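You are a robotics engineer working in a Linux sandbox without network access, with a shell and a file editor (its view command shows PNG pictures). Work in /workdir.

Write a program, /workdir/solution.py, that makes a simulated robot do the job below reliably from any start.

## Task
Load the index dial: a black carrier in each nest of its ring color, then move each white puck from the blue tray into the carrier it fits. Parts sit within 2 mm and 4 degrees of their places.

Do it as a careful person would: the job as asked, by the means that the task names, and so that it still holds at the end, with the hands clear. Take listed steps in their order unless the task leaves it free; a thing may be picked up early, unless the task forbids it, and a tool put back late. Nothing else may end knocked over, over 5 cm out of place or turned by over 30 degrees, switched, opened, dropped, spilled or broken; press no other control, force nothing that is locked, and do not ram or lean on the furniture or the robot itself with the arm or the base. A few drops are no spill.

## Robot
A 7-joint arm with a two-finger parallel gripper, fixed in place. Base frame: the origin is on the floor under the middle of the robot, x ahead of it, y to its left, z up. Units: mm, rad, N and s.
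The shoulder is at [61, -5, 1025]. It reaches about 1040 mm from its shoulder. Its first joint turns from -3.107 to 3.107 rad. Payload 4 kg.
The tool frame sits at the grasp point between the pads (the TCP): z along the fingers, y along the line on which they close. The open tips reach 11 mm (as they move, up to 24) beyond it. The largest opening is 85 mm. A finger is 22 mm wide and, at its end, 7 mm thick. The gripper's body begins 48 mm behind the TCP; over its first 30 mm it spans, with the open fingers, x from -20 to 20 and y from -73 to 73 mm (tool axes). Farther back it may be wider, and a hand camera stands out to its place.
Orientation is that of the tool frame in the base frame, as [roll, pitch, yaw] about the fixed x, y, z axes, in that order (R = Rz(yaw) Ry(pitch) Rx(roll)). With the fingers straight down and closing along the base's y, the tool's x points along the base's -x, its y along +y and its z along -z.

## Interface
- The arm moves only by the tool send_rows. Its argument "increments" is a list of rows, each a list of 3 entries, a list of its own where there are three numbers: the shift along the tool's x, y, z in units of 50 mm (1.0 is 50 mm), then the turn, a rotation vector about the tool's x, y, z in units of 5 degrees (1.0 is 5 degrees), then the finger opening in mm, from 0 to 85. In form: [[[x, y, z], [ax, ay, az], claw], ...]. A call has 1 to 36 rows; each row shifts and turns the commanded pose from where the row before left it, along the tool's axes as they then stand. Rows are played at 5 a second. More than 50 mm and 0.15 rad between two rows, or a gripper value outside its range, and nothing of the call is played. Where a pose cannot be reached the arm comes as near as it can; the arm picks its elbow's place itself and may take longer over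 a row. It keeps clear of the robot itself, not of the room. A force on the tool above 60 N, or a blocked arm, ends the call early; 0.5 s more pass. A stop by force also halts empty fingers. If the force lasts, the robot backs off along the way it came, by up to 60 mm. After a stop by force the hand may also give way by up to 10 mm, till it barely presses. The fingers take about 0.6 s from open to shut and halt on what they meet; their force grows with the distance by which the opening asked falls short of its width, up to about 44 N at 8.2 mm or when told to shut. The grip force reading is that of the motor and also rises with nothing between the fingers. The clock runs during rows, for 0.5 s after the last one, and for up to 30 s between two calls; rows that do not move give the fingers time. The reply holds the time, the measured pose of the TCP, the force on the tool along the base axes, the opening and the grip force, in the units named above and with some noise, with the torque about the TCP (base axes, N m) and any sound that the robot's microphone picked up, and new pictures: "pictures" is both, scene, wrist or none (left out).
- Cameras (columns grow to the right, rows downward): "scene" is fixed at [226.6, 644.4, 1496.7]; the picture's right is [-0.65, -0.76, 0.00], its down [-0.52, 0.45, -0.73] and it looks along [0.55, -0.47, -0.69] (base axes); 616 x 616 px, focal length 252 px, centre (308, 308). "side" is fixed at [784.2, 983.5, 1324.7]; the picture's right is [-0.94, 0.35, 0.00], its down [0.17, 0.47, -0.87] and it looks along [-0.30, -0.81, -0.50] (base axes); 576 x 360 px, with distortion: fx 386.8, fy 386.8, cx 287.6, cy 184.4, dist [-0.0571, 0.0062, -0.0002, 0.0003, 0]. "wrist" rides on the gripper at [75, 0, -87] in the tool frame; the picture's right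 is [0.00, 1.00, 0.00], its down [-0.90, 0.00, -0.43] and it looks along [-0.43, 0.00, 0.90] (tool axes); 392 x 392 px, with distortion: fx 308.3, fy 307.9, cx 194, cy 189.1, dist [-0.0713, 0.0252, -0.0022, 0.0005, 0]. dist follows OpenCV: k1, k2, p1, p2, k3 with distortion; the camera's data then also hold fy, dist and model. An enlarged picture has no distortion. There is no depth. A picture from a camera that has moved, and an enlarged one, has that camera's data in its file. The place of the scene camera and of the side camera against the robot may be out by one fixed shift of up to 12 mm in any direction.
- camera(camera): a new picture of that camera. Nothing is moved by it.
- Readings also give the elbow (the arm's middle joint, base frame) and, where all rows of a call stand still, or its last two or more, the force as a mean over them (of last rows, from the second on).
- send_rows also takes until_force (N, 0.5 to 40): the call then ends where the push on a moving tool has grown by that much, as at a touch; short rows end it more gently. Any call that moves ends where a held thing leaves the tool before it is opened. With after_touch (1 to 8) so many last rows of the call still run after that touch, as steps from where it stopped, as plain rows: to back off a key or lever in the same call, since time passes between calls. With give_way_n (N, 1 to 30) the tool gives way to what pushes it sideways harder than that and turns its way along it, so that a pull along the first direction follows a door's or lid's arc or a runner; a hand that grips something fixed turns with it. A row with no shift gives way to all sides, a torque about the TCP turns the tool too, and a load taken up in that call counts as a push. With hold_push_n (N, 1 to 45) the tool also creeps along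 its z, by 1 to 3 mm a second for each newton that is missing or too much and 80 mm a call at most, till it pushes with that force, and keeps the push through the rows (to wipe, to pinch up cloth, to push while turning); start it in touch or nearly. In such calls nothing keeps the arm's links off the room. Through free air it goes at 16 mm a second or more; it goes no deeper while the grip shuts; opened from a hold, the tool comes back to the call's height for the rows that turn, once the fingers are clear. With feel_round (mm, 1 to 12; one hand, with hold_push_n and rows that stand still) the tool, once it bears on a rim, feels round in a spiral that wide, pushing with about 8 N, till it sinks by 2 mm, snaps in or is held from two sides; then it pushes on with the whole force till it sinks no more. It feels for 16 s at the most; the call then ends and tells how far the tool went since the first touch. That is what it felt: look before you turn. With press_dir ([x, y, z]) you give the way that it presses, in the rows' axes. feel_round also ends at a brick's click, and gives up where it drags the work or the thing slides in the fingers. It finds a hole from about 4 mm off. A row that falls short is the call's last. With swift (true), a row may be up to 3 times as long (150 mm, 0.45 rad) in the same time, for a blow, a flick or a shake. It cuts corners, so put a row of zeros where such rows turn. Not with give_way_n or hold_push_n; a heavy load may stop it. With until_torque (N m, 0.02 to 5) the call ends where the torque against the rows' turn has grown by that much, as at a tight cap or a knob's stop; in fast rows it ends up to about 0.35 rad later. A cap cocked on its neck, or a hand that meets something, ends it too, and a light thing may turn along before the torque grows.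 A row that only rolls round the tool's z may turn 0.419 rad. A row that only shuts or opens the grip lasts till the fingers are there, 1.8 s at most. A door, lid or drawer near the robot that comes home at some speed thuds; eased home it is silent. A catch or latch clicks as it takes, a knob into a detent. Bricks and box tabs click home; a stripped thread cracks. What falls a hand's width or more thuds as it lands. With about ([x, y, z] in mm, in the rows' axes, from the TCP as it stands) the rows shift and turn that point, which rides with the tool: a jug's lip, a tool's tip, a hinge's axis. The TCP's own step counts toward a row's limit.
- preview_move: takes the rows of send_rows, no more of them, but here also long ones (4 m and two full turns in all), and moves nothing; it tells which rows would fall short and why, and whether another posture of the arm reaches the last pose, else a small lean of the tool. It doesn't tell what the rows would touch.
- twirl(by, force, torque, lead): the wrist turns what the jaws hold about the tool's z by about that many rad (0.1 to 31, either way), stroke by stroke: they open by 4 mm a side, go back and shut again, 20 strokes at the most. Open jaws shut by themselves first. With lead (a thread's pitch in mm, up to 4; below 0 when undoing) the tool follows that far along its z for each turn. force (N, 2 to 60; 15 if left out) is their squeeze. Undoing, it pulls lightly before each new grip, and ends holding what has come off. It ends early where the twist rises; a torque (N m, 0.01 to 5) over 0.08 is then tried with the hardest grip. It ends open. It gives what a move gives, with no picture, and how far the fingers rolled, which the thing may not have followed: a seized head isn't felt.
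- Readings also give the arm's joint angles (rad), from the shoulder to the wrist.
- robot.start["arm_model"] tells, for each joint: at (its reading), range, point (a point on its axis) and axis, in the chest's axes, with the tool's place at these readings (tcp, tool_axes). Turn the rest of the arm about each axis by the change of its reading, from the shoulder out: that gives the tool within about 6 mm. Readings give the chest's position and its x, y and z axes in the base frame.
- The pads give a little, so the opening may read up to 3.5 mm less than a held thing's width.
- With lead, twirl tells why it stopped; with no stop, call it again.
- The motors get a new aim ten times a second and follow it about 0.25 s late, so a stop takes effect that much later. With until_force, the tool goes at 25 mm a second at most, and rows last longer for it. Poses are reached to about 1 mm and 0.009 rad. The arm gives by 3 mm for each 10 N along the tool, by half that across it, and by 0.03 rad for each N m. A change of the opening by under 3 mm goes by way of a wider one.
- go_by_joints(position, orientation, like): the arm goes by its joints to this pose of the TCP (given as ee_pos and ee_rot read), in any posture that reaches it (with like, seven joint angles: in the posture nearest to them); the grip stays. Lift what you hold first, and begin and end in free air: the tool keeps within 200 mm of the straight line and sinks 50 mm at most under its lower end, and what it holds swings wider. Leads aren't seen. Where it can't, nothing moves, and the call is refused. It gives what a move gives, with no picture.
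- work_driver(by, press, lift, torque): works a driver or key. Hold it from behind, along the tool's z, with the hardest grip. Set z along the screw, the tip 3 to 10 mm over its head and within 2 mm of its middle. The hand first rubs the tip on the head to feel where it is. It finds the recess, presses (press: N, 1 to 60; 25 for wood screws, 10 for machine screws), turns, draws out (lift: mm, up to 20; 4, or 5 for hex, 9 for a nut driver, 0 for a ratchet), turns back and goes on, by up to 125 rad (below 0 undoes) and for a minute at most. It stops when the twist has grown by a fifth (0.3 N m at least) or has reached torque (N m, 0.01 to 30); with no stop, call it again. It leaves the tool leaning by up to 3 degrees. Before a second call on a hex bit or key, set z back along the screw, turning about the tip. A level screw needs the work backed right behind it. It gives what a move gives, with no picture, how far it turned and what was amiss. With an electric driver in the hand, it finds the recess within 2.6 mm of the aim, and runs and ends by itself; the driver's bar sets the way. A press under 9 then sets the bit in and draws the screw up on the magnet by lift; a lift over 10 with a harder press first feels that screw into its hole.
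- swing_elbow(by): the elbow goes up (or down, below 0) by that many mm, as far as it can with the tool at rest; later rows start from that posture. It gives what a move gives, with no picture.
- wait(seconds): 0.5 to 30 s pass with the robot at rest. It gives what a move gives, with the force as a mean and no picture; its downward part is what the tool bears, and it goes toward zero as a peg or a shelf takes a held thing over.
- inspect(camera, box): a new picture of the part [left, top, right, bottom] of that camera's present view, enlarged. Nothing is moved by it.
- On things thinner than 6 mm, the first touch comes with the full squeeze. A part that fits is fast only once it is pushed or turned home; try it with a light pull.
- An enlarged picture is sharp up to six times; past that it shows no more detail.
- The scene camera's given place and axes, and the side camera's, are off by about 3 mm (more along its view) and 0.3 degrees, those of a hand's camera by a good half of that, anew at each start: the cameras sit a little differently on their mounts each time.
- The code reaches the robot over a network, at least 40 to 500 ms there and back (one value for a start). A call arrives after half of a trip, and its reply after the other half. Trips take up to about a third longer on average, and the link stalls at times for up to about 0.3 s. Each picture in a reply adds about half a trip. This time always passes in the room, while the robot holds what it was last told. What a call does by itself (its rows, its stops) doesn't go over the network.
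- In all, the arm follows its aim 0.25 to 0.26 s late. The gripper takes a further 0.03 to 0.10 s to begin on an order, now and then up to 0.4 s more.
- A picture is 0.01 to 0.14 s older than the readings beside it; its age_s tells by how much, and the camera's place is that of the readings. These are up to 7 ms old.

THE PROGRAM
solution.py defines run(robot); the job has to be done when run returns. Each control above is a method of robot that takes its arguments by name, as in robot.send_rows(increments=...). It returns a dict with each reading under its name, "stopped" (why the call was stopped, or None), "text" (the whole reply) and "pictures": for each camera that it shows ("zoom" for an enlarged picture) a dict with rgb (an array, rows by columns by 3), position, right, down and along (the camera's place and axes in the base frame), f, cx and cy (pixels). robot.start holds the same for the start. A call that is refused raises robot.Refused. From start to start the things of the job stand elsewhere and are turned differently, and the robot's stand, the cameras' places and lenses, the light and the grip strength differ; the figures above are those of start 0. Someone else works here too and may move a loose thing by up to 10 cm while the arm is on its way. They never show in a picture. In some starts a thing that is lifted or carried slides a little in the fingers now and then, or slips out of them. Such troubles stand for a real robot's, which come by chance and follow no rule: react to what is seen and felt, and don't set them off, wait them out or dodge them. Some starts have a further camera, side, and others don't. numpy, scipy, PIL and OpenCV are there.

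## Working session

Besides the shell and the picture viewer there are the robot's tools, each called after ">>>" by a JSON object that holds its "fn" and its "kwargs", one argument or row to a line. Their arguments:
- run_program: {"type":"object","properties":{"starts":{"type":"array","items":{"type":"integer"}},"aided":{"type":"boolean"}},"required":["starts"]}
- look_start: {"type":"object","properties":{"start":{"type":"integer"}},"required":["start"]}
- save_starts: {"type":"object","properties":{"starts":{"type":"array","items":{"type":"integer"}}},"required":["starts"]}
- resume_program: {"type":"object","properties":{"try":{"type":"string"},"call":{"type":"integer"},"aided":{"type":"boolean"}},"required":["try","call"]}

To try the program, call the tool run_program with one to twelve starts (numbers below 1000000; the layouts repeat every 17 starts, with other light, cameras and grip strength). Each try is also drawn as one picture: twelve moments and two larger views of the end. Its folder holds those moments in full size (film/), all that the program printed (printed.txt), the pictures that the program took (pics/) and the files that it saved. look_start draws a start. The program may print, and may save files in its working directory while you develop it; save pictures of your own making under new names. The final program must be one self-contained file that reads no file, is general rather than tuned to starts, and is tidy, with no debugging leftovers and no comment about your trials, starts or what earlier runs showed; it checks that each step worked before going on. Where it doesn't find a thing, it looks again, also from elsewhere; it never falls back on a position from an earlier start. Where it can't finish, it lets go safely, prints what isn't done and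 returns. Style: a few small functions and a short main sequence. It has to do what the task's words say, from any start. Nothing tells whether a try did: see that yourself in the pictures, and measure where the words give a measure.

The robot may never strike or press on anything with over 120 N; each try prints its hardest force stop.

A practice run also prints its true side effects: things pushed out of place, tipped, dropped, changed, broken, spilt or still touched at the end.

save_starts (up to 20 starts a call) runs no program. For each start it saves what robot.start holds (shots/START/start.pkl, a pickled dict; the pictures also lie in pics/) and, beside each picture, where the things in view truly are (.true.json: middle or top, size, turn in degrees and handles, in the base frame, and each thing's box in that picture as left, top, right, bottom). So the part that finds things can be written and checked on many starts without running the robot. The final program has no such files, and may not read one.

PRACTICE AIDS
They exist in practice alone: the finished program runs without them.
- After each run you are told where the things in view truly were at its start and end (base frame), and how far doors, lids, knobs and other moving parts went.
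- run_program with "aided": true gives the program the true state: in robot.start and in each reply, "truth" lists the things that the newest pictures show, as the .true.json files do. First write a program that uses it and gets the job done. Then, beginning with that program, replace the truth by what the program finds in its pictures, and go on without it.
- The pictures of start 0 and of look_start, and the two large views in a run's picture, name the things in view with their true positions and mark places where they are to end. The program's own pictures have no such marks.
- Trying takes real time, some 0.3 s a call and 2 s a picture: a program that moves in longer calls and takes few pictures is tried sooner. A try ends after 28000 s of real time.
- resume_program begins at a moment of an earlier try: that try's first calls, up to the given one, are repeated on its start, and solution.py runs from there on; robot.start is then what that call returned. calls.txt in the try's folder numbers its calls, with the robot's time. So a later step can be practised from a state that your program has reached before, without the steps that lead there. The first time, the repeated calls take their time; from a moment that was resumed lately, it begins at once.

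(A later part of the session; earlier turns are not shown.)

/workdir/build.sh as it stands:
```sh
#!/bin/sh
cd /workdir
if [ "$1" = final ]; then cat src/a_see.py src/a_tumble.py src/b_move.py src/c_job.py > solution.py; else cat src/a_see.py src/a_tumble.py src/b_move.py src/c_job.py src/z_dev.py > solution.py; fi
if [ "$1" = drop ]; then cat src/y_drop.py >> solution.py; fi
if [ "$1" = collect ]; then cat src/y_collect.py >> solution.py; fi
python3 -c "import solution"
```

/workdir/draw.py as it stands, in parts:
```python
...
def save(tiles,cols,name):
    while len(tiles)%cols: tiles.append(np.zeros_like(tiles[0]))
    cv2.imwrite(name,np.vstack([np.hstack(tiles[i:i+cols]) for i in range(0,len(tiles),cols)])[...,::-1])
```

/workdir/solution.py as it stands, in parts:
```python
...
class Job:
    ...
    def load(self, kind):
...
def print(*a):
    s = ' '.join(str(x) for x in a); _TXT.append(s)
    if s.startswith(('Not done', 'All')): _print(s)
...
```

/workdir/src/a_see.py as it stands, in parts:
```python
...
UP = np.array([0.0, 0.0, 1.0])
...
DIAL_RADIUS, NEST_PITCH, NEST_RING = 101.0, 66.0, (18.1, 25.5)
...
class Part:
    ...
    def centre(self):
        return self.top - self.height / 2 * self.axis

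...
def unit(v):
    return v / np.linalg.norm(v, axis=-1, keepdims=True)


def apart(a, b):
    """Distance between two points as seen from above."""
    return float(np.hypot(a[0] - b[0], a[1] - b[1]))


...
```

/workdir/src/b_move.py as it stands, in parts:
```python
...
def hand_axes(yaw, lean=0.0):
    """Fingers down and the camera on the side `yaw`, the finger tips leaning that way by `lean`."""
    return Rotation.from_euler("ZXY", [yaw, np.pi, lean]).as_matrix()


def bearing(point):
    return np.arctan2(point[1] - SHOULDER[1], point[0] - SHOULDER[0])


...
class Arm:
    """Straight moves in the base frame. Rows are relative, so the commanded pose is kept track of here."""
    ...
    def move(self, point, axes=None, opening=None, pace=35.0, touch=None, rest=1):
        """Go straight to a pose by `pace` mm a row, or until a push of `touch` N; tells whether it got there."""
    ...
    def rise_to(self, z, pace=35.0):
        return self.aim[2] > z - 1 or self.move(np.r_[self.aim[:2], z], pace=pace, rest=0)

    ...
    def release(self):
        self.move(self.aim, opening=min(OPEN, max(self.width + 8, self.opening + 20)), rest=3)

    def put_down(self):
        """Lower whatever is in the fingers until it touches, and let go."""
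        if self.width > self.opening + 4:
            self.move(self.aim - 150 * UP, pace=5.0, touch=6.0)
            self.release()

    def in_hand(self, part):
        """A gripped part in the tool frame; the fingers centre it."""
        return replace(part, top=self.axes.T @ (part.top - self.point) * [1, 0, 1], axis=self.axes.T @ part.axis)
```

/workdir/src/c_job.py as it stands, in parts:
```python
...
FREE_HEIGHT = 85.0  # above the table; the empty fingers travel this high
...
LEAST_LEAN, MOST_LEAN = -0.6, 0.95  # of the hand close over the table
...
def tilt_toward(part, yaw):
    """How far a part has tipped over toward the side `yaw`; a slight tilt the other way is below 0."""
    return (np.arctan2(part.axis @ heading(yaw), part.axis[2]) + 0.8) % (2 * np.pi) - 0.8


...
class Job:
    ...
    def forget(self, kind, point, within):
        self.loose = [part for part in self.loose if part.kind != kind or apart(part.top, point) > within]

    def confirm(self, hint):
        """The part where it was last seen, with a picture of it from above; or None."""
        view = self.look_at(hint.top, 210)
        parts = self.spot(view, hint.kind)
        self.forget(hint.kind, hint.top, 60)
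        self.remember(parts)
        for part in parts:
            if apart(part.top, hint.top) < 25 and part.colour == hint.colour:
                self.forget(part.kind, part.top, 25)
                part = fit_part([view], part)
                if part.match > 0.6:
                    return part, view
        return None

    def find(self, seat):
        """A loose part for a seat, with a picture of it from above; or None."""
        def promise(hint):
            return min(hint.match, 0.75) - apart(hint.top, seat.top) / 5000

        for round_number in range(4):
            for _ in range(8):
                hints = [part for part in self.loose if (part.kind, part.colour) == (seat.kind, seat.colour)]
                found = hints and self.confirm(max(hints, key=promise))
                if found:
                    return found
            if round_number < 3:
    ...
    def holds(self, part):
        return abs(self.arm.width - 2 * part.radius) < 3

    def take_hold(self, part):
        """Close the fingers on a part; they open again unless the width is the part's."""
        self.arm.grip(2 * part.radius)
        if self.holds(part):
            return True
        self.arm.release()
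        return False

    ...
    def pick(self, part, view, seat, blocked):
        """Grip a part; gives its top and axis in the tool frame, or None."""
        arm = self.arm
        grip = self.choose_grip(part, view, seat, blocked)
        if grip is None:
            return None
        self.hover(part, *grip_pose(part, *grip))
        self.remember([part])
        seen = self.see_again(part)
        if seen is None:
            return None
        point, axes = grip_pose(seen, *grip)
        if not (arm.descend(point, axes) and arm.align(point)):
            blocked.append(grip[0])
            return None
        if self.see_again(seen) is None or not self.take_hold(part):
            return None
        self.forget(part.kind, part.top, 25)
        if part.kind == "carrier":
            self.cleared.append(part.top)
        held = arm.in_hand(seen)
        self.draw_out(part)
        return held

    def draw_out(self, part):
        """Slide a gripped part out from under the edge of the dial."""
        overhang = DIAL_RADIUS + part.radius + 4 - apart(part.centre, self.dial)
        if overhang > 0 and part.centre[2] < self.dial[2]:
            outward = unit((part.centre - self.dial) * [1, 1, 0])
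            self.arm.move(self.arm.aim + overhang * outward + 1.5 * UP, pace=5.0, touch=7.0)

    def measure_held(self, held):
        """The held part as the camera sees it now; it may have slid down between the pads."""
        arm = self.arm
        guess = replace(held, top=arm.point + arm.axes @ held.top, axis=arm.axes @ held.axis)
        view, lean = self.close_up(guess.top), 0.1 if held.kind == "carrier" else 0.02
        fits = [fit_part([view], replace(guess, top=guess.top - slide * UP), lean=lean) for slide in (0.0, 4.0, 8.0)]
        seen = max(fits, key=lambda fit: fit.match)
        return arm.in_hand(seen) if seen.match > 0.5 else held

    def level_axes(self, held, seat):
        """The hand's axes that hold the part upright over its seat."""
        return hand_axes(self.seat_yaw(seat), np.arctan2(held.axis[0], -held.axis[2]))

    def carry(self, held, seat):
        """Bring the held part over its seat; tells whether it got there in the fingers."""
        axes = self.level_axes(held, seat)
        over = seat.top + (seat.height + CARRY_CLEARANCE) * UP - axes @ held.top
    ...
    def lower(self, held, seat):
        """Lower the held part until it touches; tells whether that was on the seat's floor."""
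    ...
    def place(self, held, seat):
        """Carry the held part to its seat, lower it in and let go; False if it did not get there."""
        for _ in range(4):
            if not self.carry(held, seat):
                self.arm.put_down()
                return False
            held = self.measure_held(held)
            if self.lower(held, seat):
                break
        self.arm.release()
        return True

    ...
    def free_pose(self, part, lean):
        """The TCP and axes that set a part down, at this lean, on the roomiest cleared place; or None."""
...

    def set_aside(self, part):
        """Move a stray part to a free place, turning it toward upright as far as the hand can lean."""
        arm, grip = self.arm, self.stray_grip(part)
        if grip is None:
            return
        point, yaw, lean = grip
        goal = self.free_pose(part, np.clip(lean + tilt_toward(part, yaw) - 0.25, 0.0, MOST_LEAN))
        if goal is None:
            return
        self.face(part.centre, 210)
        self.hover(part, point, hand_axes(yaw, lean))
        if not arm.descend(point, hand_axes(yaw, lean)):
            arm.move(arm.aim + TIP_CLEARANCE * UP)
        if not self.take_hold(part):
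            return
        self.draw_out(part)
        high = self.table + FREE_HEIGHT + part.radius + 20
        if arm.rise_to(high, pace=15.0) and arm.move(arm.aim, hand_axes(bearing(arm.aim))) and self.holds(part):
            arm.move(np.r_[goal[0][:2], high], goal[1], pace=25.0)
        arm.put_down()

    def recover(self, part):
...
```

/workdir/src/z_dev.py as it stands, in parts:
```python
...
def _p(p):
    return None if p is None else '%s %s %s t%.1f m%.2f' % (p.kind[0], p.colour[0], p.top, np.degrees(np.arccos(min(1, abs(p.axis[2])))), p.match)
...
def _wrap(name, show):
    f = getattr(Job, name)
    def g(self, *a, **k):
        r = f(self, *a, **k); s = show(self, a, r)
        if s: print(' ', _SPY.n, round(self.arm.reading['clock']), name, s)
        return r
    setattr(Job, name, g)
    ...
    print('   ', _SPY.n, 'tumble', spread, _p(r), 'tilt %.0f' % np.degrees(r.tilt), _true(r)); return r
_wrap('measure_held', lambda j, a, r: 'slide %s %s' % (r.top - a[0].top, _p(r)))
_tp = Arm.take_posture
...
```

```bash
cd /workdir && ls -d */ | head -30; ls runs 2>/dev/null | tail -12; d=$(ls -d */017_start55 2>/dev/null); echo $d; sed -n '250,275p' $d/calls.txt | cut -c1-250; grep -n "p r " $d/dev.txt | head -30
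```

```text
my/
pics/
runs/
shots/
src/
src_007/
src_011/
start0/
016_start52
016_start53
016_start54
017_start55
017_start56
017_start57
017_start58
017_start59
017_start60
017_start61
017_start62
017_start63
runs/017_start55
250 372.0 s inspect
251 375.2 s send_rows
252 375.3 s inspect
253 378.1 s send_rows
254 378.2 s camera
255 381.8 s send_rows
256 381.9 s inspect
257 385.6 s send_rows
258 385.7 s inspect
259 387.4 s send_rows
260 388.6 s send_rows
261 390.2 s send_rows
262 392.4 s send_rows
263 392.6 s inspect
264 394.7 s send_rows
265 395.7 s send_rows
266 396.7 s send_rows
267 396.8 s inspect
268 399.0 s send_rows
269 400.2 s send_rows
270 401.2 s send_rows
271 401.3 s inspect
272 403.4 s send_rows
273 404.4 s send_rows
274 405.5 s send_rows
275 405.6 s inspect
105:    254 confirm p r [ 619.7 -166.3  816.4] t0.1 m0.81 d [-0.2  0.4 -1.7]  true-d [-0.3  0.7 -1.1] t2
107:    256 see_again p r [ 620.1 -165.9  818. ] t0.4 m0.75 d [0.3 0.4 1.5]  true-d [0.1 1.  0.5] t2
108:    258 see_again p r [ 620.  -166.1  817.1] t0.4 m0.67 d [-0.  -0.2 -0.8]  true-d [ 0.1  0.9 -0.4] t2
109:  260 389 pick p r [-0.5  0.  10.5] t0.3 m0.75 w 47.7
110:    263 measure_held p r [705.9 -13.  882.8] t0.8 m0.11 d [-3.2  4.9 -7.3]  true-d [-4.   7.  -7.7] t39
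111:    263 measure_held p r [706.2 -13.2 882. ] t0.9 m0.17 d [-2.9  4.8 -4.1]  true-d [-3.8  6.7 -8.5] t39
112:    263 measure_held p r [706.  -14.6 877.6] t0.9 m0.14 d [-3.1  3.3 -4.6]  true-d [ -4.1   5.4 -12.9] t39
113:  263 392 measure_held slide [0. 0. 0.] p r [-0.5  0.  10.5] t0.3 m0.75
115:    267 measure_held p r [707.7 -14.3 885.1] t0.6 m0.15 d [-3.2  5.5 -6.9]  true-d [-4.3  7.6 -6.4] t39
116:    267 measure_held p r [708.2 -15.6 885.1] t0.6 m0.14 d [-2.7  4.3 -2.9]  true-d [-3.8  6.3 -6.4] t39
117:    267 measure_held p r [712.3 -23.7 883.4] t1.1 m0.19 d [ 1.5 -3.8 -0.6]  true-d [ 0.3 -1.5 -8.1] t39
118:  267 397 measure_held slide [0. 0. 0.] p r [-0.5  0.  10.5] t0.3 m0.75
120:    271 measure_held p r [707.5 -14.5 884.4] t0.8 m0.17 d [-2.7  4.7 -6.9]  true-d [-3.4  7.4 -7.1] t39
121:    271 measure_held p r [707.4 -13.7 882.7] t0.7 m0.15 d [-2.8  5.5 -4.6]  true-d [-3.7  8.2 -8.8] t39
122:    271 measure_held p r [709.5 -18.  882.1] t0.2 m0.12 d [-0.7  1.3 -1.3]  true-d [-1.5  4.  -9.4] t39
123:  271 401 measure_held slide [0. 0. 0.] p r [-0.5  0.  10.5] t0.3 m0.75
125:    275 measure_held p r [707.4 -13.6 884.2] t0.5 m0.17 d [-3.2  5.1 -6.7]  true-d [-4.6  7.3 -7.3] t39
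126:    275 measure_held p r [707.7 -13.4 883.9] t0.9 m0.19 d [-2.9  5.2 -3. ]  true-d [-4.4  7.5 -7.6] t39
127:    275 measure_held p r [709.3 -18.  878.4] t0.6 m0.22 d [-1.3  0.7 -4.4]  true-d [ -2.7   3.1 -13.1] t39
128:  275 406 measure_held slide [0. 0. 0.] p r [-0.5  0.  10.5] t0.3 m0.75
131:    284 sits p r [711.2 -18.  859.4] t0.2 m0.81 d [0.3 1.  0.4]  true-d [-0.8  0.1  0.9] t0
132:    286 confirm p r [ 607.1 -300.2  817.2] t0.1 m1.00 d [ 0.3 -0.2 -0.9]  true-d [ 0.1  0.8 -0.3] t0
134:    288 see_again p r [ 606.8 -300.6  817.6] t0.3 m0.96 d [-0.3 -0.4  0.5]  true-d [-0.3  0.4  0.1] t0
135:    290 see_again p r [ 606.9 -300.3  817.4] t1.4 m0.85 d [ 0.1  0.4 -0.3]  true-d [-0.4  0.7 -0.1] t0
136:  291 430 pick p r [-0.2  0.  10.2] t0.3 m0.96 w 47.8
137:    294 measure_held p r [596.2 -84.6 892.9] t1.1 m0.79 d [-0.3 -0.2 -0.5]  true-d [-0.9  0.5 -0.6] t0
138:    294 measure_held p r [596.2 -84.6 892.8] t1.2 m0.76 d [-0.3 -0.2  3.5]  true-d [-0.9  0.5 -0.7] t0
139:    294 measure_held p r [596.2 -84.6 892.8] t1.3 m0.79 d [-0.3 -0.1  7.4]  true-d [-0.9  0.6 -0.7] t0
140:  294 435 measure_held slide [-0.   0.   0.5] p r [-0.2  0.  10.6] t1.4 m0.79
143:    304 sits p r [596.5 -85.8 859.3] t0.4 m0.80 d [ 0.  -0.9  0.2]  true-d [-0.5  0.3  0.8] t0
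```

```bash
cd /workdir && ls runs/017_start55 runs/017_start55/pics | head -20; python3 - <<'E'
import pickle, numpy as np
from PIL import Image
import solution
L=pickle.load(open('runs/017_start55/log.pkl','rb'))
ims=[]
for e in L:
    if e[0]=='call' and 253<=e[1]<=263:
        r=e[4]
        print(e[1],e[2],e[3] if e[2]!='inspect' else '',r.get('ee_pos'),r.get('ee_rot'),r.get('wrist_force'),r.get('wrist_torque'),r.get('gripper_width'),r.get('stopped'))
        for k,p in (r.get('pictures') or {}).items(): ims.append(Image.fromarray(p['rgb']).resize((392,392)))
W=Image.new('RGB',(392*len(ims),392))
for i,m in enumerate(ims): W.paste(m,(392*i,0))
W.save('my/wedge.png')
E
```

```text
runs/017_start55:
calls.txt
dev.txt
film
film.png
log.pkl
pics
printed.txt
solution.py

runs/017_start55/pics:
000_scene.json
000_scene.png
000_side.json
000_side.png
000_wrist.json
000_wrist.png
004_wrist.json
004_wrist.png
007_wrist.json
253 send_rows {} [589.9, -159.2, 917.4] [3.14, -0.445, -0.292] [-0.1, -0.2, -0.1] [0.0, -0.01, 0.03] 85.1 None
254 camera {'camera': 'wrist'} None None None None None None
255 send_rows {} [620.3, -165.9, 900.8] [-3.14, -0.002, -1.855] [0.6, 0.0, 0.3] [-0.01, 0.0, -0.01] 58.3 None
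256 inspect  None None None None None None
257 send_rows {'until_force': 6.0} [620.1, -166.1, 827.9] [-3.14, -0.002, -1.855] [0.8, -0.2, -0.4] [-0.01, 0.01, 0.03] 58.3 None
258 inspect  None None None None None None
259 send_rows {} [620.4, -166.5, 828.5] [-3.138, -0.002, -1.864] [0.5, -1.7, 1.3] [0.01, 0.0, -0.02] 47.7 None
260 send_rows {'until_force': 7.0} [620.4, -166.8, 828.5] [-3.139, 0.006, -1.859] [0.7, 0.2, 1.0] [-0.03, -0.03, -0.01] 47.7 stopped in row 2: the force on the tool changed by as much as was asked; the commanded pose now lies on the row's line, as far along as the tool got
261 send_rows {} [620.1, -166.8, 901.7] [-3.14, 0.002, -1.859] [-0.3, 0.3, -0.9] [-0.02, -0.04, 0.0] 47.7 None
262 send_rows {} [709.3, -18.4, 900.7] [-3.138, 0.002, -1.049] [-0.5, -0.1, -0.4] [0.02, -0.04, 0.02] 47.7 None
263 inspect  None None None None None None
```

View /workdir/my/wedge.png

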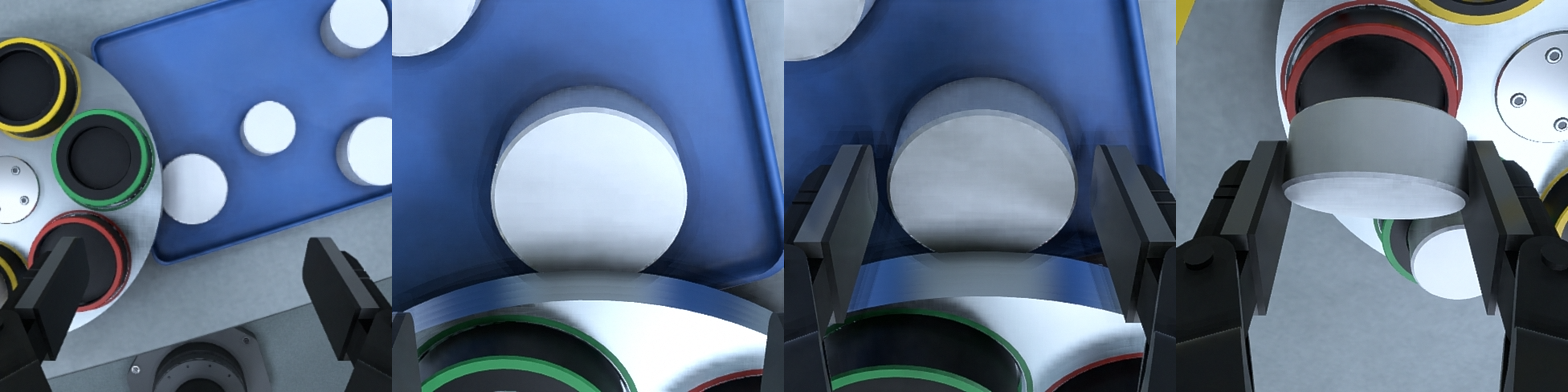

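```bash
cd /workdir && cp -r src src_017 && cat src/a_see.py src/a_tumble.py src/b_move.py > solution.py && cat >> solution.py <<'E'

def run(robot):
    arm = Arm(robot); arm.opening = 36.0
    dial = np.array([654.0, -52.0, 827.0])
    out = unit((arm.point - dial) * [1, 1, 0])
    def show(tag):
        r = arm.reading
        t = [t for t in r.get('truth') or [] if 'puck' in t['name'] and apart(t['centre'], arm.point) < 20]
        print(tag, r['ee_pos'], r['wrist_force'], r['wrist_torque'], r['gripper_width'], (r['stopped'] or '')[:30], [(x['centre'], x['tilt']) for x in t])
    show('start')
    for i in range(8):
        arm.move(arm.aim + 1.5 * out, pace=1.5, rest=2); robot.camera(camera='wrist'); show(i)
    arm.rise_to(arm.aim[2] + 20, pace=10.0)
    r = robot.camera(camera='wrist'); arm.reading['truth'] = r.get('truth'); show('up')
E
```

```text
(no output)
```

>>> {"fn": "resume_program", "kwargs": {
  "try": "017_start55",
  "call": 259,
  "aided": true
}}

```text
start 55: the program ran to its end; ended at 400 s after 18 calls; force stops 0; side effects: test puck is still touched; picture: runs/018_start55/film.png
truly, at the start (base frame, mm): small test carrier middle [589.0, 80.0, 804.0], turned -59.0 degrees; small test puck middle [646.0, -229.0, 808.0], turned -173.0 degrees; medium test carrier middle [748.0, 408.0, 804.0], turned -23.0 degrees; medium test puck middle [701.0, -313.0, 808.0], turned -90.0 degrees; large test carrier middle [647.0, 302.0, 804.0], turned 87.0 degrees; large test puck middle [620.0, -167.0, 808.0], turned -90.0 degrees; small test carrier middle [696.0, 74.0, 804.0], turned 168.0 degrees; small test puck middle [700.0, -166.0, 808.0], turned -90.0 degrees; medium test carrier middle [599.0, 199.0, 804.0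], turned -167.0 degrees; medium test puck middle [701.0, -240.0, 808.0], turned -90.0 degrees; large test carrier middle [689.0, 216.0, 804.0], turned 13.0 degrees; large test puck middle [608.0, -300.0, 808.0], turned 77.0 degrees; infeed tray middle [661.0, -237.0, 800.0], turned -90.0 degrees
truly, at the end (base frame, mm): small test carrier middle [654.0, 14.0, 836.0], turned -16.0 degrees; small test puck middle [645.0, -231.0, 808.0], turned -173.0 degrees; medium test carrier middle [597.0, -19.0, 836.0], turned -16.0 degrees; medium test puck middle [700.0, -315.0, 808.0], turned -90.0 degrees; large test carrier middle [711.0, -19.0, 836.0], turned 0.0 degrees; large test puck middle [615.0, -177.0, 827.0], turned -90.0 degrees; small test carrier middle [654.0, -119.0, 836.0], turned 94.0 degrees; small test puck middle [654.0, 15.0, 849.0], turned -37.0 degrees; medium test carrier middle [711.0, -84.0, 836.0], turned -135.0 degrees; medium test puck middle [597.0, -19.0, 849.0], turned -9.0 degrees; large test carrier middle [597.0, -86.0, 836.0], turned -89.0 degrees; large test puck middle [607.0, -301.0, 808.0], turned 77.0 degrees; infeed tray middle [660.0, -239.0, 800.0], turned -90.0 degrees; notepad middle [865.0, -180.0, 799.0], turned -87.0 degrees; rubber stamp middle [870.0, -360.0, 834.0], turned -90.0 degrees
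truly, parts that move: zero button slides from 0 (shut) to 4 (open) mm: -0 at the start, -0 to -0 on the way, -0 at the end; read button slides from 0 (shut) to 4 (open) mm: -0 at the start, -0 to -0 on the way, -0 at the end
start [620.2, -166.6, 828.6] [1.4, -0.8, 1.9] [-0.02, 0.01, 0.02] 47.6  [([620.0, -167.0, 808.0], 2)]
0 [620.2, -166.7, 828.6] [0.0, 2.7, 2.3] [0.06, -0.01, 0.02] 47.6  [([620.0, -167.0, 808.0], 2)]
1 [620.1, -166.8, 828.6] [1.4, 2.2, 1.1] [0.03, 0.0, 0.02] 47.6  [([620.0, -167.0, 808.0], 2)]
2 [620.1, -167.1, 828.5] [1.8, 3.8, 1.3] [0.03, -0.03, -0.03] 47.6  [([620.0, -167.0, 808.0], 1)]
3 [619.9, -167.2, 828.3] [2.9, 3.8, 0.0] [-0.02, -0.03, -0.04] 47.6  [([620.0, -167.0, 808.0], 2)]
4 [619.8, -167.5, 828.3] [2.2, 5.0, 3.2] [0.04, 0.0, -0.05] 47.6  [([620.0, -168.0, 808.0], 1)]
5 [619.8, -167.9, 828.4] [1.9, 6.4, 2.1] [0.08, -0.08, 0.01] 47.6  [([620.0, -168.0, 808.0], 1)]
6 [619.7, -168.3, 828.4] [3.6, 8.1, 2.0] [0.08, -0.08, -0.07] 47.6  [([620.0, -168.0, 808.0], 1)]
7 [619.3, -168.9, 828.3] [3.3, 10.0, 1.6] [0.17, -0.01, -0.03] 47.6  [([620.0, -169.0, 808.0], 1)]
up [615.6, -176.4, 846.6] [-0.6, -0.2, -0.4] [0.02, 0.02, 0.01] 47.6  [([615.0, -177.0, 827.0], 17)]
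```

```bash
cd /workdir && cat src/a_see.py src/a_tumble.py src/b_move.py > solution.py && cat >> solution.py <<'E'

def run(robot):
    arm = Arm(robot); arm.opening = 36.0
    dial = np.array([654.0, -52.0, 827.0])
    out = unit((arm.point - dial) * [1, 1, 0])
    def show(tag):
        r = arm.reading
        tr = robot.camera(camera='wrist').get('truth')
        t = [t for t in tr or [] if ('puck' in t['name'] and apart(t['centre'], arm.point) < 20) or 'tray' in t['name']]
        print(tag, r['ee_pos'], arm.aim.round(1), r['wrist_force'], r['wrist_torque'], r['gripper_width'], (r['stopped'] or '')[:30], [(x['centre'], x['tilt']) for x in t])
    show('start')
    goal = arm.point + 9.3 * out
    for i in range(5):
        left = (goal - arm.point) @ out
        if left < 1.5: break
        arm.move(arm.aim + left * out, pace=5.0, touch=20.0); show(i)
    print(arm.rise_to(arm.aim[2] + 40, pace=10.0))
    show('up')
E
```

```text
(no output)
```

>>> {"fn": "resume_program", "kwargs": {
  "try": "017_start55",
  "call": 259,
  "aided": true
}}

```text
start 55: the program ran to its end; ended at 395 s after 13 calls; force stops 0; side effects: test puck is still touched; picture: runs/019_start55/film.png
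truly, at the start (base frame, mm): small test carrier middle [589.0, 80.0, 804.0], turned -59.0 degrees; small test puck middle [646.0, -229.0, 808.0], turned -173.0 degrees; medium test carrier middle [748.0, 408.0, 804.0], turned -23.0 degrees; medium test puck middle [701.0, -313.0, 808.0], turned -90.0 degrees; large test carrier middle [647.0, 302.0, 804.0], turned 87.0 degrees; large test puck middle [620.0, -167.0, 808.0], turned -90.0 degrees; small test carrier middle [696.0, 74.0, 804.0], turned 168.0 degrees; small test puck middle [700.0, -166.0, 808.0], turned -90.0 degrees; medium test carrier middle [599.0, 199.0, 804.0], turned -167.0 degrees; medium test puck middle [701.0, -240.0, 808.0], turned -90.0 degrees; large test carrier middle [689.0, 216.0, 804.0], turned 13.0 degrees; large test puck middle [608.0, -300.0, 808.0], turned 77.0 degrees; infeed tray middle [661.0, -237.0, 800.0], turned -90.0 degrees
truly, at the end (base frame, mm): small test carrier middle [654.0, 14.0, 836.0], turned -16.0 degrees; small test puck middle [644.0, -255.0, 808.0], turned -151.0 degrees; medium test carrier middle [597.0, -19.0, 836.0], turned -16.0 degrees; medium test puck middle [701.0, -314.0, 808.0], turned -90.0 degrees; large test carrier middle [711.0, -19.0, 836.0], turned 0.0 degrees; large test puck middle [609.0, -202.0, 848.0], turned -93.0 degrees; small test carrier middle [654.0, -119.0, 836.0], turned 94.0 degrees; small test puck middle [654.0, 15.0, 849.0], turned -37.0 degrees; medium test carrier middle [711.0, -84.0, 836.0], turned -135.0 degrees; medium test puck middle [597.0, -19.0, 849.0], turned -9.0 degrees; large test carrier middle [597.0, -86.0, 836.0], turned -89.0 degrees; large test puck middle [608.0, -301.0, 808.0], turned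 77.0 degrees; infeed tray middle [660.0, -238.0, 800.0], turned -90.0 degrees; notepad middle [865.0, -180.0, 799.0], turned -87.0 degrees; rubber stamp middle [870.0, -360.0, 834.0], turned -90.0 degrees
start [620.2, -166.6, 828.6] [ 620.2 -166.6  828.6] [1.4, -0.8, 1.9] [-0.02, 0.01, 0.02] 47.6  [([620.0, -167.0, 808.0], 2), ([661.0, -238.0, 800.0], 0)]
0 [620.2, -167.0, 828.5] [ 620.2 -167.   828.5] [3.5, 8.4, 0.8] [0.03, -0.07, -0.03] 47.6  [([620.0, -167.0, 808.0], 1), ([661.0, -238.0, 800.0], 0)]
1 [620.0, -167.8, 828.3] [ 620.  -167.8  828.3] [6.2, 16.3, 0.9] [0.24, -0.16, -0.09] 47.6  [([620.0, -167.0, 808.0], 2), ([661.0, -238.0, 800.0], 0)]
2 [619.6, -168.9, 828.4] [ 619.6 -168.9  828.4] [6.9, 22.6, 1.1] [0.31, -0.22, 0.0] 47.6  [([620.0, -168.0, 808.0], 2), ([660.0, -238.0, 800.0], 0)]
3 [618.6, -171.2, 828.7] [ 618.6 -171.2  828.7] [6.3, 27.4, 2.5] [0.43, -0.19, 0.22] 47.3  [([619.0, -169.0, 809.0], 2), ([660.0, -238.0, 800.0], 0)]
4 [609.1, -200.8, 829.7] [ 609.1 -200.8  829.7] [0.7, 1.9, 2.3] [0.05, -0.02, 0.01] 47.3  [([609.0, -200.0, 809.0], 3), ([660.0, -238.0, 800.0], 0)]
True
up [609.0, -203.2, 868.7] [ 609.1 -201.4  869.4] [0.0, -0.4, -0.5] [0.02, -0.01, 0.03] 47.3  [([609.0, -202.0, 848.0], 3), ([660.0, -238.0, 800.0], 0)]
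```

```bash
cd /workdir && python3 - <<'E'
import glob,re,numpy as np
T=[];F=[];M=[]
for f in sorted(glob.glob('runs/01[1-7]_*/dev.txt')):
    for l in open(f):
        m=re.search(r'(\d+) \d+ lower (True|False) gap \[(.*)\]',l)
        if m:
            g=list(map(float,m[3].split()))
            (T if m[2]=='True' else F).append((f[5:-8],int(m[1]),g))
        m=re.search(r'(\d+) \d+ measure_held slide \[0\. 0\. 0\.\] (\w \w)',l)
        if m: M.append((f[5:-8],int(m[1]),m[2]))
z=np.array([t[2][2] for t in T]); print(len(T),np.percentile(z,[0,1,5,50,95,99,100]))
for x in F: print(x)
print(M)
E
```

```text
282 [-1.2   -1.    -0.7    0.     1.495  2.319  2.4  ]
('014_start33', 82, [-0.1, -0.4, 4.9])
('014_start33', 223, [2.0, 0.6, 4.8])
('014_start33', 261, [-0.0, -0.1, 4.0])
('014_start33', 449, [1.5, -1.0, 5.1])
('014_start33', 486, [0.1, -0.3, 3.8])
('014_start33', 491, [0.7, 0.2, 3.3])
('014_start33', 499, [0.3, 0.3, 3.2])
('014_start33', 507, [0.2, 0.5, 3.6])
('014_start33', 542, [-0.3, 0.2, 4.4])
('014_start42', 101, [0.3, -0.1, 3.5])
('014_start42', 158, [0.3, 0.3, 4.9])
('014_start42', 220, [0.4, 0.0, 2.6])
('014_start42', 287, [-0.1, -0.1, 4.6])
('014_start42', 321, [-0.5, 0.1, 4.5])
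('014_start42', 359, [0.4, -0.6, 4.5])
('014_start42', 433, [-0.4, 0.0, 2.9])
('014_start42', 505, [0.6, 0.7, 4.6])
('014_start42', 577, [0.6, 0.8, 4.8])
('014_start43', 39, [0.1, 0.8, 4.9])
('014_start43', 138, [-1.0, 1.0, 5.2])
('014_start43', 199, [-1.0, 0.4, 4.6])
('014_start43', 253, [1.3, 0.7, 5.2])
('014_start43', 327, [-0.7, 0.1, 4.5])
('014_start43', 399, [0.1, -0.5, 4.2])
('014_start43', 437, [0.7, -0.1, 5.5])
('014_start43', 472, [0.5, -0.3, 3.9])
('014_start43', 551, [-0.8, -0.5, 4.2])
('014_start44', 35, [0.4, 0.8, 5.0])
('014_start44', 159, [1.9, -0.5, 5.1])
('014_start44', 271, [0.8, 0.8, 4.8])
('014_start44', 306, [0.4, -0.4, 4.5])
('014_start44', 343, [1.6, 0.7, 4.5])
('014_start44', 383, [0.8, 0.5, 4.3])
('014_start44', 423, [-0.3, -0.6, 3.6])
('014_start44', 458, [-0.4, -0.2, 4.7])
('014_start45', 217, [0.8, 0.3, 4.5])
('014_start45', 254, [-1.0, -0.2, 4.7])
('014_start45', 328, [0.4, -0.6, 4.5])
('014_start45', 365, [0.2, -0.4, 4.8])
('014_start45', 400, [0.9, 0.1, 3.6])
('015_start47', 128, [0.8, 0.1, 2.6])
('017_start55', 264, [0.3, 0.2, 12.0])
('017_start55', 268, [0.2, 0.9, 12.1])
('017_start55', 272, [-0.6, -0.0, 12.3])
('017_start55', 276, [0.9, 0.4, 12.1])
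('017_start56', 188, [1.4, 0.3, 2.6])
('017_start60', 168, [0.3, 0.3, 2.6])
[('011_start29', 34, 'c g'), ('017_start55', 263, 'p r'), ('017_start55', 267, 'p r'), ('017_start55', 271, 'p r'), ('017_start55', 275, 'p r')]
```

```bash
cd /workdir && cat src/a_see.py src/a_tumble.py src/b_move.py > solution.py && cat >> solution.py <<'E'

def run(robot):
    arm = Arm(robot); arm.opening = 36.0
    dial = np.array([654.0, -52.0, 827.0])
    out = unit((arm.point - dial) * [1, 1, 0])
    def show(tag):
        r = arm.reading
        tr = robot.camera(camera='wrist').get('truth')
        t = [t for t in tr or [] if ('puck' in t['name'] and apart(t['centre'], arm.point) < 20) or 'tray' in t['name']]
        print(tag, r['ee_pos'], arm.aim.round(1), r['wrist_force'], r['wrist_torque'], r['gripper_width'], (r['stopped'] or '')[:30], [(x['centre'], x['tilt']) for x in t])
    show('start')
    way = 9.3 * out
    print(arm.move(arm.aim + way + 1.5 * UP, pace=5.0, touch=7.0)); show('try')
    for i in range(6):
        arm.move(arm.aim + (way + 24 * UP) / 6, pace=4.0); show(i)
    arm.put_down(); show('down')
    arm.rise_to(arm.aim[2] + 40, pace=10.0)
    show('up')
E
```

```text
(no output)
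```

>>> {"fn": "resume_program", "kwargs": {
  "try": "017_start55",
  "call": 259,
  "aided": true
}}

```text
start 55: the program ran to its end; ended at 402 s after 20 calls; force stops 0; side effects: none; picture: runs/020_start55/film.png
truly, at the start (base frame, mm): small test carrier middle [589.0, 80.0, 804.0], turned -59.0 degrees; small test puck middle [646.0, -229.0, 808.0], turned -173.0 degrees; medium test carrier middle [748.0, 408.0, 804.0], turned -23.0 degrees; medium test puck middle [701.0, -313.0, 808.0], turned -90.0 degrees; large test carrier middle [647.0, 302.0, 804.0], turned 87.0 degrees; large test puck middle [620.0, -167.0, 808.0], turned -90.0 degrees; small test carrier middle [696.0, 74.0, 804.0], turned 168.0 degrees; small test puck middle [700.0, -166.0, 808.0], turned -90.0 degrees; medium test carrier middle [599.0, 199.0, 804.0], turned -167.0 degrees; medium test puck middle [701.0, -240.0, 808.0], turned -90.0 degrees; large test carrier middle [689.0, 216.0, 804.0], turned 13.0 degrees; large test puck middle [608.0, -300.0, 808.0], turned 77.0 degrees; infeed tray middle [661.0, -237.0, 800.0], turned -90.0 degrees
truly, at the end (base frame, mm): small test carrier middle [654.0, 14.0, 836.0], turned -16.0 degrees; small test puck middle [645.0, -230.0, 808.0], turned -173.0 degrees; medium test carrier middle [597.0, -19.0, 836.0], turned -16.0 degrees; medium test puck middle [701.0, -314.0, 808.0], turned -90.0 degrees; large test carrier middle [711.0, -19.0, 836.0], turned 0.0 degrees; large test puck middle [615.0, -177.0, 808.0], turned -94.0 degrees; small test carrier middle [654.0, -119.0, 836.0], turned 94.0 degrees; small test puck middle [654.0, 15.0, 849.0], turned -37.0 degrees; medium test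 carrier middle [711.0, -84.0, 836.0], turned -135.0 degrees; medium test puck middle [597.0, -19.0, 849.0], turned -9.0 degrees; large test carrier middle [597.0, -86.0, 836.0], turned -89.0 degrees; large test puck middle [607.0, -301.0, 808.0], turned 77.0 degrees; infeed tray middle [660.0, -238.0, 800.0], turned -90.0 degrees; notepad middle [865.0, -180.0, 799.0], turned -87.0 degrees; rubber stamp middle [870.0, -360.0, 834.0], turned -90.0 degrees
start [620.2, -166.6, 828.6] [ 620.2 -166.6  828.6] [1.4, -0.8, 1.9] [-0.02, 0.01, 0.02] 47.6  [([620.0, -167.0, 808.0], 2), ([661.0, -238.0, 800.0], 0)]
False
try [620.1, -166.9, 828.6] [ 620.1 -166.9  828.6] [0.8, 0.3, 0.1] [-0.08, -0.02, 0.0] 47.6 stopped in row 2: the force on [([620.0, -167.0, 808.0], 2), ([661.0, -238.0, 800.0], 0)]
0 [620.0, -166.9, 828.9] [ 619.7 -168.   831.7] [3.4, 1.3, -6.0] [-0.07, -0.07, -0.07] 47.6  [([620.0, -167.0, 809.0], 2), ([660.0, -238.0, 800.0], 0)]
1 [619.8, -167.1, 829.7] [ 619.8 -167.1  829.7] [4.8, 1.2, -10.0] [-0.07, -0.17, -0.07] 47.6  [([620.0, -167.0, 810.0], 5), ([660.0, -238.0, 800.0], 0)]
2 [619.3, -167.4, 831.7] [ 619.3 -168.3  833.2] [8.9, 1.5, -13.0] [-0.02, 0.07, -0.17] 47.6  [([619.0, -168.0, 812.0], 10), ([660.0, -238.0, 800.0], 0)]
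3 [617.5, -173.4, 843.4] [ 617.5 -173.4  843.4] [-0.6, 0.3, -1.0] [0.0, 0.04, 0.01] 47.6  [([617.0, -174.0, 823.0], 22), ([660.0, -238.0, 800.0], 0)]
4 [617.5, -175.2, 847.9] [ 617.2 -175.   847.5] [0.3, 0.4, -0.2] [0.0, 0.0, 0.02] 47.6  [([617.0, -176.0, 828.0], 22), ([660.0, -238.0, 800.0], 0)]
5 [616.4, -175.6, 851.7] [ 616.6 -176.2  851.6] [0.3, 0.7, -0.3] [-0.01, -0.01, -0.03] 47.6  [([616.0, -176.0, 831.0], 22), ([660.0, -238.0, 800.0], 0)]
down [616.0, -176.0, 835.8] [ 616.1 -175.9  835.9] [0.2, -0.9, -1.1] [0.0, 0.05, 0.03] 56.2  [([615.0, -177.0, 808.0], 0), ([660.0, -238.0, 800.0], 0)]
up [616.1, -175.9, 877.9] [ 616.1 -175.9  876.4] [-0.7, -0.8, -0.4] [-0.01, -0.01, 0.0] 56.2  [([615.0, -177.0, 808.0], 0), ([660.0, -238.0, 800.0], 0)]
```

```bash
cd /workdir && python3 - <<'E'
import re
s=open('src/c_job.py').read()
def rep(a,b):
    global s
    assert s.count(a)==1,a
    s=s.replace(a,b)
rep('''        self.forget(part.kind, part.top, 25)
        if part.kind == "carrier":
            self.cleared.append(part.top)
        held = arm.in_hand(seen)
        self.draw_out(part)
        return held

    def draw_out(self, part):
        """Slide a gripped part out from under the edge of the dial."""
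        overhang = DIAL_RADIUS + part.radius + 4 - apart(part.centre, self.dial)
        if overhang > 0 and part.centre[2] < self.dial[2]:
            outward = unit((part.centre - self.dial) * [1, 1, 0])
            self.arm.move(self.arm.aim + overhang * outward + 1.5 * UP, pace=5.0, touch=7.0)

    def measure_held(self, held):
        """The held part as the camera sees it now; it may have slid down between the pads."""
''','''        held = arm.in_hand(seen)
        if not self.draw_out(seen):
            return None
        self.forget(part.kind, part.top, 25)
        if part.kind == "carrier":
            self.cleared.append(part.top)
        return held

    def draw_out(self, part):
        """Slide a gripped part out from under the edge of the dial; tells whether it is still held.

        A part that is pinched there swings free as it is lifted, and is set down again beside the dial.
        """
        arm, overhang = self.arm, DIAL_RADIUS + part.radius + 4 - apart(part.centre, self.dial)
        if overhang < 0 or part.centre[2] > self.dial[2]:
            return True
        start, way = arm.point, overhang * unit((part.centre - self.dial) * [1, 1, 0])
        arm.move(arm.aim + way + 1.5 * UP, pace=5.0, touch=7.0)
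        if apart(arm.point, start) > overhang - 3.5:
            return True
        arm.move(arm.aim + way + 24 * UP, pace=4.0)
        arm.put_down()
        return False

    def measure_held(self, held):
        """The held part as the camera sees it now, for it may have slid down between the pads; or None."""
''')
rep('''        return arm.in_hand(seen) if seen.match > 0.5 else held
''','''        return arm.in_hand(seen) if seen.match > 0.5 else None
''')
rep('''            held = self.measure_held(held)
            if self.lower(held, seat):
                break
        self.arm.release()
''','''            seen = self.measure_held(held)
            held = seen or held
            if self.lower(held, seat):
                break
            if seen is None:
                self.lay_down(held, 0.2)
                return False
        self.arm.release()
''')
rep('''    def set_aside(self, part):
''','''    def lay_down(self, part, lean):
        """Take a held part to a free place and let it down there, the hand leaning by `lean`."""
        arm, goal = self.arm, self.free_pose(part, lean)
        high = self.table + FREE_HEIGHT + part.radius + 20
        lifted = goal and arm.rise_to(high, pace=15.0) and arm.move(arm.aim, hand_axes(bearing(arm.aim)))
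        if lifted and self.holds(part):
            arm.move(np.r_[goal[0][:2], high], goal[1], pace=25.0)
        arm.put_down()

    def set_aside(self, part):
''')
rep('''        goal = self.free_pose(part, np.clip(lean + tilt_toward(part, yaw) - 0.25, 0.0, MOST_LEAN))
        if goal is None:
            return
''','')
rep('''        if not self.take_hold(part):
            return
        self.draw_out(part)
        high = self.table + FREE_HEIGHT + part.radius + 20
        if arm.rise_to(high, pace=15.0) and arm.move(arm.aim, hand_axes(bearing(arm.aim))) and self.holds(part):
            arm.move(np.r_[goal[0][:2], high], goal[1], pace=25.0)
        arm.put_down()
''','''        if self.take_hold(part) and self.draw_out(part):
            self.lay_down(part, np.clip(lean + tilt_toward(part, yaw) - 0.25, 0.0, MOST_LEAN))
''')
open('src/c_job.py','w').write(s)
s=open('src/z_dev.py').read()
rep("""'slide %s %s' % (r.top - a[0].top, _p(r)))""","""'slide %s %s' % (r and r.top - a[0].top, _p(r)))
_wrap('draw_out', lambda j, a, r: not r and 'None PINCHED')
_wrap('lay_down', lambda j, a, r: 'LAY %.2f %s' % (a[1], j.arm.point))""")
open('src/z_dev.py','w').write(s)
E
./build.sh && cat rep.py && cat src/y_drop.py && grep -l "RECOVER False" runs/01[56]_*/dev.txt
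```

```text
import sys,glob,re
for pat in sys.argv[1:]:
  for d in sorted(glob.glob(f'runs/{pat}')):
    try: L=open(d+'/dev.txt').read().split('\n')
    except OSError: print(d,'no log'); continue
    t=[l for l in L if re.match(r'\s+\d+ \d+ \w+',l)]
    print('==',d[5:],'t',t[-1].split()[1] if t else '', 'lower fails',sum(' lower False' in l for l in L),'postures',sum(l.startswith('posture') for l in L))
    for l in L:
        m=re.search(r'measure_held slide \[(.*?)\]',l)
        if (m and max(abs(float(x)) for x in m[1].split())>2.5) or any(w in l for w in ('!!','None','Not done','seen_seated False','place False','DROP','SIZE','GRIP','RECOVER')): print('  ',l.strip()[:170])


# ---- development: let go of parts on the way, to exercise the recovery
_carry = Job.carry
_dropped = set()
_rng = None
def _carry2(self, held, seat):
    global _rng
    arm = self.arm
    if _rng is None: _rng = np.random.default_rng(int(abs(self.mount[0]) * 1e6) + DROP_SEED)
    if id(seat) in _dropped or held.kind not in DROP_KINDS or _rng.random() > DROP_P:
        _dropped.add(id(seat)); return _carry(self, held, seat)
    _dropped.add(id(seat))
    axes = self.level_axes(held, seat)
    over = seat.top + (seat.height + CARRY_CLEARANCE) * UP - axes @ held.top
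    arm.rise_to(over[2], pace=15.0)
    shift, turn = over - arm.aim, Rotation.from_matrix(arm.aim_axes.T @ axes).as_rotvec()
    count = int(np.ceil(max(np.linalg.norm(shift) / DROP_PACE, np.linalg.norm(turn) / 0.13)))
    count = min(count, 33)
    near = [i for i in range(count) if apart(arm.aim + shift * (i + 1) / count, self.dial) < DROP_NEAR]
    k = _rng.choice(near); rows = []
    for i in range(count):
        now = arm.aim_axes @ Rotation.from_rotvec(turn * i / count).as_matrix()
        rows.append([list(now.T @ shift / count / 50), list(np.degrees(turn) / count / 5), arm.opening if i < k else 2 * held.radius + 7])
    rows = rows[:k + 3]
    arm.opening = 2 * held.radius + 7
    arm.reading = self.robot.send_rows(increments=rows + [[[0, 0, 0], [0, 0, 0], arm.opening]] * 3)
    arm.follow(over, axes)
    self.look()
    odd = [(t['name'], t['centre'], t['tilt']) for t in (_SPY.truth or []) if 'test ' + held.kind in t['name'] and apart(t['centre'], arm.point) < 150
           and not any(apart(t['centre'], s.top) < 2 for s in self.done if s.kind == held.kind)]
    print('DROP', _SPY.n, held.colour, 'r %.0f' % apart(arm.point, self.dial), [(n[:3] , np.round(np.array(c) - [*self.dial[:2], 0]).tolist(), t) for n, c, t in odd if n[:3] == {'green': 'sma', 'yellow': 'med', 'red': 'lar'}[held.colour]])
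    return False
Job.carry = _carry2
DROP_SEED, DROP_P, DROP_KINDS, DROP_NEAR, DROP_PACE = 2, 0.7, ("carrier", "puck"), 190, 25.0
runs/016_start50/dev.txt
runs/016_start52/dev.txt
```

>>> {"fn": "run_program", "kwargs": {
  "starts": [55,72],
  "aided": true
}}

```text
start 55: the program ran to its end; ended at 624 s after 414 calls; force stops 0; side effects: none; picture: runs/021_start55/film.png
truly, at the start (base frame, mm): small test carrier middle [589.0, 80.0, 804.0], turned -59.0 degrees; small test puck middle [646.0, -229.0, 808.0], turned -173.0 degrees; medium test carrier middle [748.0, 408.0, 804.0], turned -23.0 degrees; medium test puck middle [701.0, -313.0, 808.0], turned -90.0 degrees; large test carrier middle [647.0, 302.0, 804.0], turned 87.0 degrees; large test puck middle [620.0, -167.0, 808.0], turned -90.0 degrees; small test carrier middle [696.0, 74.0, 804.0], turned 168.0 degrees; small test puck middle [700.0, -166.0, 808.0], turned -90.0 degrees; medium test carrier middle [599.0, 199.0, 804.0], turned -167.0 degrees; medium test puck middle [701.0, -240.0, 808.0], turned -90.0 degrees; large test carrier middle [689.0, 216.0, 804.0], turned 13.0 degrees; large test puck middle [608.0, -300.0, 808.0], turned 77.0 degrees; infeed tray middle [661.0, -237.0, 800.0], turned -90.0 degrees
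truly, at the end (base frame, mm): small test carrier middle [655.0, 14.0, 836.0], turned -25.0 degrees; small test puck middle [655.0, -118.0, 849.0], turned -152.0 degrees; medium test carrier middle [597.0, -19.0, 836.0], turned 6.0 degrees; medium test puck middle [711.0, -85.0, 849.0], turned 41.0 degrees; large test carrier middle [710.0, -19.0, 836.0], turned 0.0 degrees; large test puck middle [711.0, -18.0, 849.0], turned 142.0 degrees; small test carrier middle [655.0, -118.0, 836.0], turned 99.0 degrees; small test puck middle [655.0, 15.0, 849.0], turned -38.0 degrees; medium test carrier middle [711.0, -85.0, 836.0], turned -128.0 degrees; medium test puck middle [598.0, -19.0, 849.0], turned -9.0 degrees; large test carrier middle [596.0, -85.0, 836.0], turned -88.0 degrees; large test puck middle [596.0, -86.0, 849.0], turned 23.0 degrees; infeed tray middle [660.0, -238.0, 800.0], turned -90.0 degrees; notepad middle [865.0, -180.0, 799.0], turned -87.0 degrees; ring gauge middle [855.0, 280.0, 802.0], turned -90.0 degrees; puck middle [1023.0, 36.0, 808.0], turned -90.0 degrees
truly, parts that move: zero button slides from 0 (shut) to 4 (open) mm: -0 at the start, -0 to -0 on the way, -0 at the end; read button slides from 0 (shut) to 4 (open) mm: -0 at the start, -0 to -0 on the way, -0 at the end

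start 72: the program ran to its end; ended at 624 s after 379 calls; force stops 0; side effects: none; picture: runs/021_start72/film.png
truly, at the start (base frame, mm): small test carrier middle [589.0, 80.0, 804.0], turned -59.0 degrees; small test puck middle [646.0, -229.0, 808.0], turned -173.0 degrees; medium test carrier middle [748.0, 408.0, 804.0], turned -23.0 degrees; medium test puck middle [701.0, -313.0, 808.0], turned -90.0 degrees; large test carrier middle [647.0, 302.0, 804.0], turned 87.0 degrees; large test puck middle [620.0, -167.0, 808.0], turned -90.0 degrees; small test carrier middle [696.0, 74.0, 804.0], turned 168.0 degrees; small test puck middle [700.0, -166.0, 808.0], turned -90.0 degrees; medium test carrier middle [599.0, 199.0, 804.0], turned -167.0 degrees; medium test puck middle [701.0, -240.0, 808.0], turned -90.0 degrees; large test carrier middle [689.0, 216.0, 804.0], turned 13.0 degrees; large test puck middle [608.0, -300.0, 808.0], turned 77.0 degrees
truly, at the end (base frame, mm): small test carrier middle [654.0, 13.0, 836.0], turned -28.0 degrees; small test puck middle [655.0, -119.0, 849.0], turned -151.0 degrees; medium test carrier middle [597.0, -19.0, 836.0], turned 17.0 degrees; medium test puck middle [712.0, -86.0, 849.0], turned 41.0 degrees; large test carrier middle [712.0, -20.0, 836.0], turned 22.0 degrees; large test puck middle [712.0, -20.0, 849.0], turned -51.0 degrees; small test carrier middle [655.0, -119.0, 836.0], turned 94.0 degrees; small test puck middle [654.0, 12.0, 849.0], turned -37.0 degrees; medium test carrier middle [712.0, -86.0, 836.0], turned -165.0 degrees; medium test puck middle [598.0, -19.0, 849.0], turned -10.0 degrees; large test carrier middle [597.0, -85.0, 836.0], turned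 -14.0 degrees; large test puck middle [597.0, -86.0, 849.0], turned 22.0 degrees; infeed tray middle [660.0, -238.0, 800.0], turned -90.0 degrees; notepad middle [865.0, -180.0, 799.0], turned -87.0 degrees; ring gauge middle [855.0, 280.0, 802.0], turned -90.0 degrees; puck middle [1023.0, 36.0, 808.0], turned -90.0 degrees
truly, parts that move: read button slides from 0 (shut) to 4 (open) mm: -0 at the start, -0 to -0 on the way, -0 at the end; jog button slides from 0 (shut) to 4 (open) mm: -0 at the start, -0 to -0 on the way, -0 at the end; emergency stop knob slides from 0 (shut) to 8 (open) mm: 0 at the start, 0 to 0 on the way, 0 at the end
```

```bash
cd /workdir && python3 rep.py '021*' && python3 rep.py '016_start5[02]' | grep -n -B4 -A3 "RECOVER False" | cut -c1-170 | head -50
```

```text
== 021_start55 t 604 lower fails 0 postures 1
   !! 34 send_rows 59.0 [695.5, 74.1, 889.2] 46.2 ['stopped in row 5: the held thing left the tool; the commanded pose is now the measured one']
   34 59 place False
   47 80 size_up SIZE c g [701.   74.3 813.2] t0.1 m1.00 tilt 0 true-d [0.  0.3 0.2] t0
   47 80 recover RECOVER True
   !! 195 send_rows 297.1 [588.9, 79.0, 886.3] 46.1 ['stopped in row 1: the held thing left the tool; the commanded pose is now the measured one']
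   195 297 place False
   208 318 size_up SIZE c g [588.2  81.2 813.2] t0.0 m1.00 tilt 0 true-d [-0.8  0.2  0.2] t0
   208 318 recover RECOVER True
   283 430 measure_held slide [0.2 0.  4.7] p y [-0. -0. 16.] t2.0 m0.72
   307 467 draw_out None PINCHED
   307 467 pick None w 56.3
== 021_start72 t 602 lower fails 0 postures 1
   !! 150 send_rows 249.3 [691.4, 250.0, 889.4] 46.1 ['stopped in row 9: the held thing left the tool; the commanded pose is now the measured one']
   150 249 place False
   161 268 size_up SIZE c y [722.  345.6 813.7] t1.1 m1.00 tilt 1 true-d [-0.1 -1.5  0.7] t0
   161 268 recover RECOVER True
   276 458 draw_out None PINCHED
   276 458 pick None w 36.6
   !! 277 send_rows 458.5 [617.6, -177.6, 852.8] 36.6 ['stopped in row 1: the held thing left the tool; the commanded pose is now the measured one']
52-   608 1196 recover RECOVER True
53-   DROP 642 yellow r 66 []
54-   642 1255 place False
55-   654 1278 size_up SIZE None None
56:   654 1278 recover RECOVER False
57-   690 1335 size_up SIZE None None
58:   690 1335 recover RECOVER False
59-   Not done: no yellow puck could be seated. Not seated: yellow puck, red puck, green puck.
60-== 016_start52 t 441 lower fails 0 postures 2
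61-   DROP 35 green r 36 [('sma', [57.0, 33.0, 836.0], 0)]
--
69-   161 296 place False
70-   174 321 size_up SIZE c r [600.2  46.4 795. ] t1.9 m0.47 tilt 178 true-d [ 1.3 -0.9  0. ] t180
71-   174 321 stray_grip GRIP yaw 95 lean -34 room 28
72-   198 382 size_up SIZE None None
73:   198 382 recover RECOVER False
74-   235 441 size_up SIZE None None
75:   235 441 recover RECOVER False
76-   Not done: no red carrier could be seated. Not seated: red carrier, yellow carrier, green carrier, green puck, yellow puck, red puck, red puck, yellow puck, green pu
```

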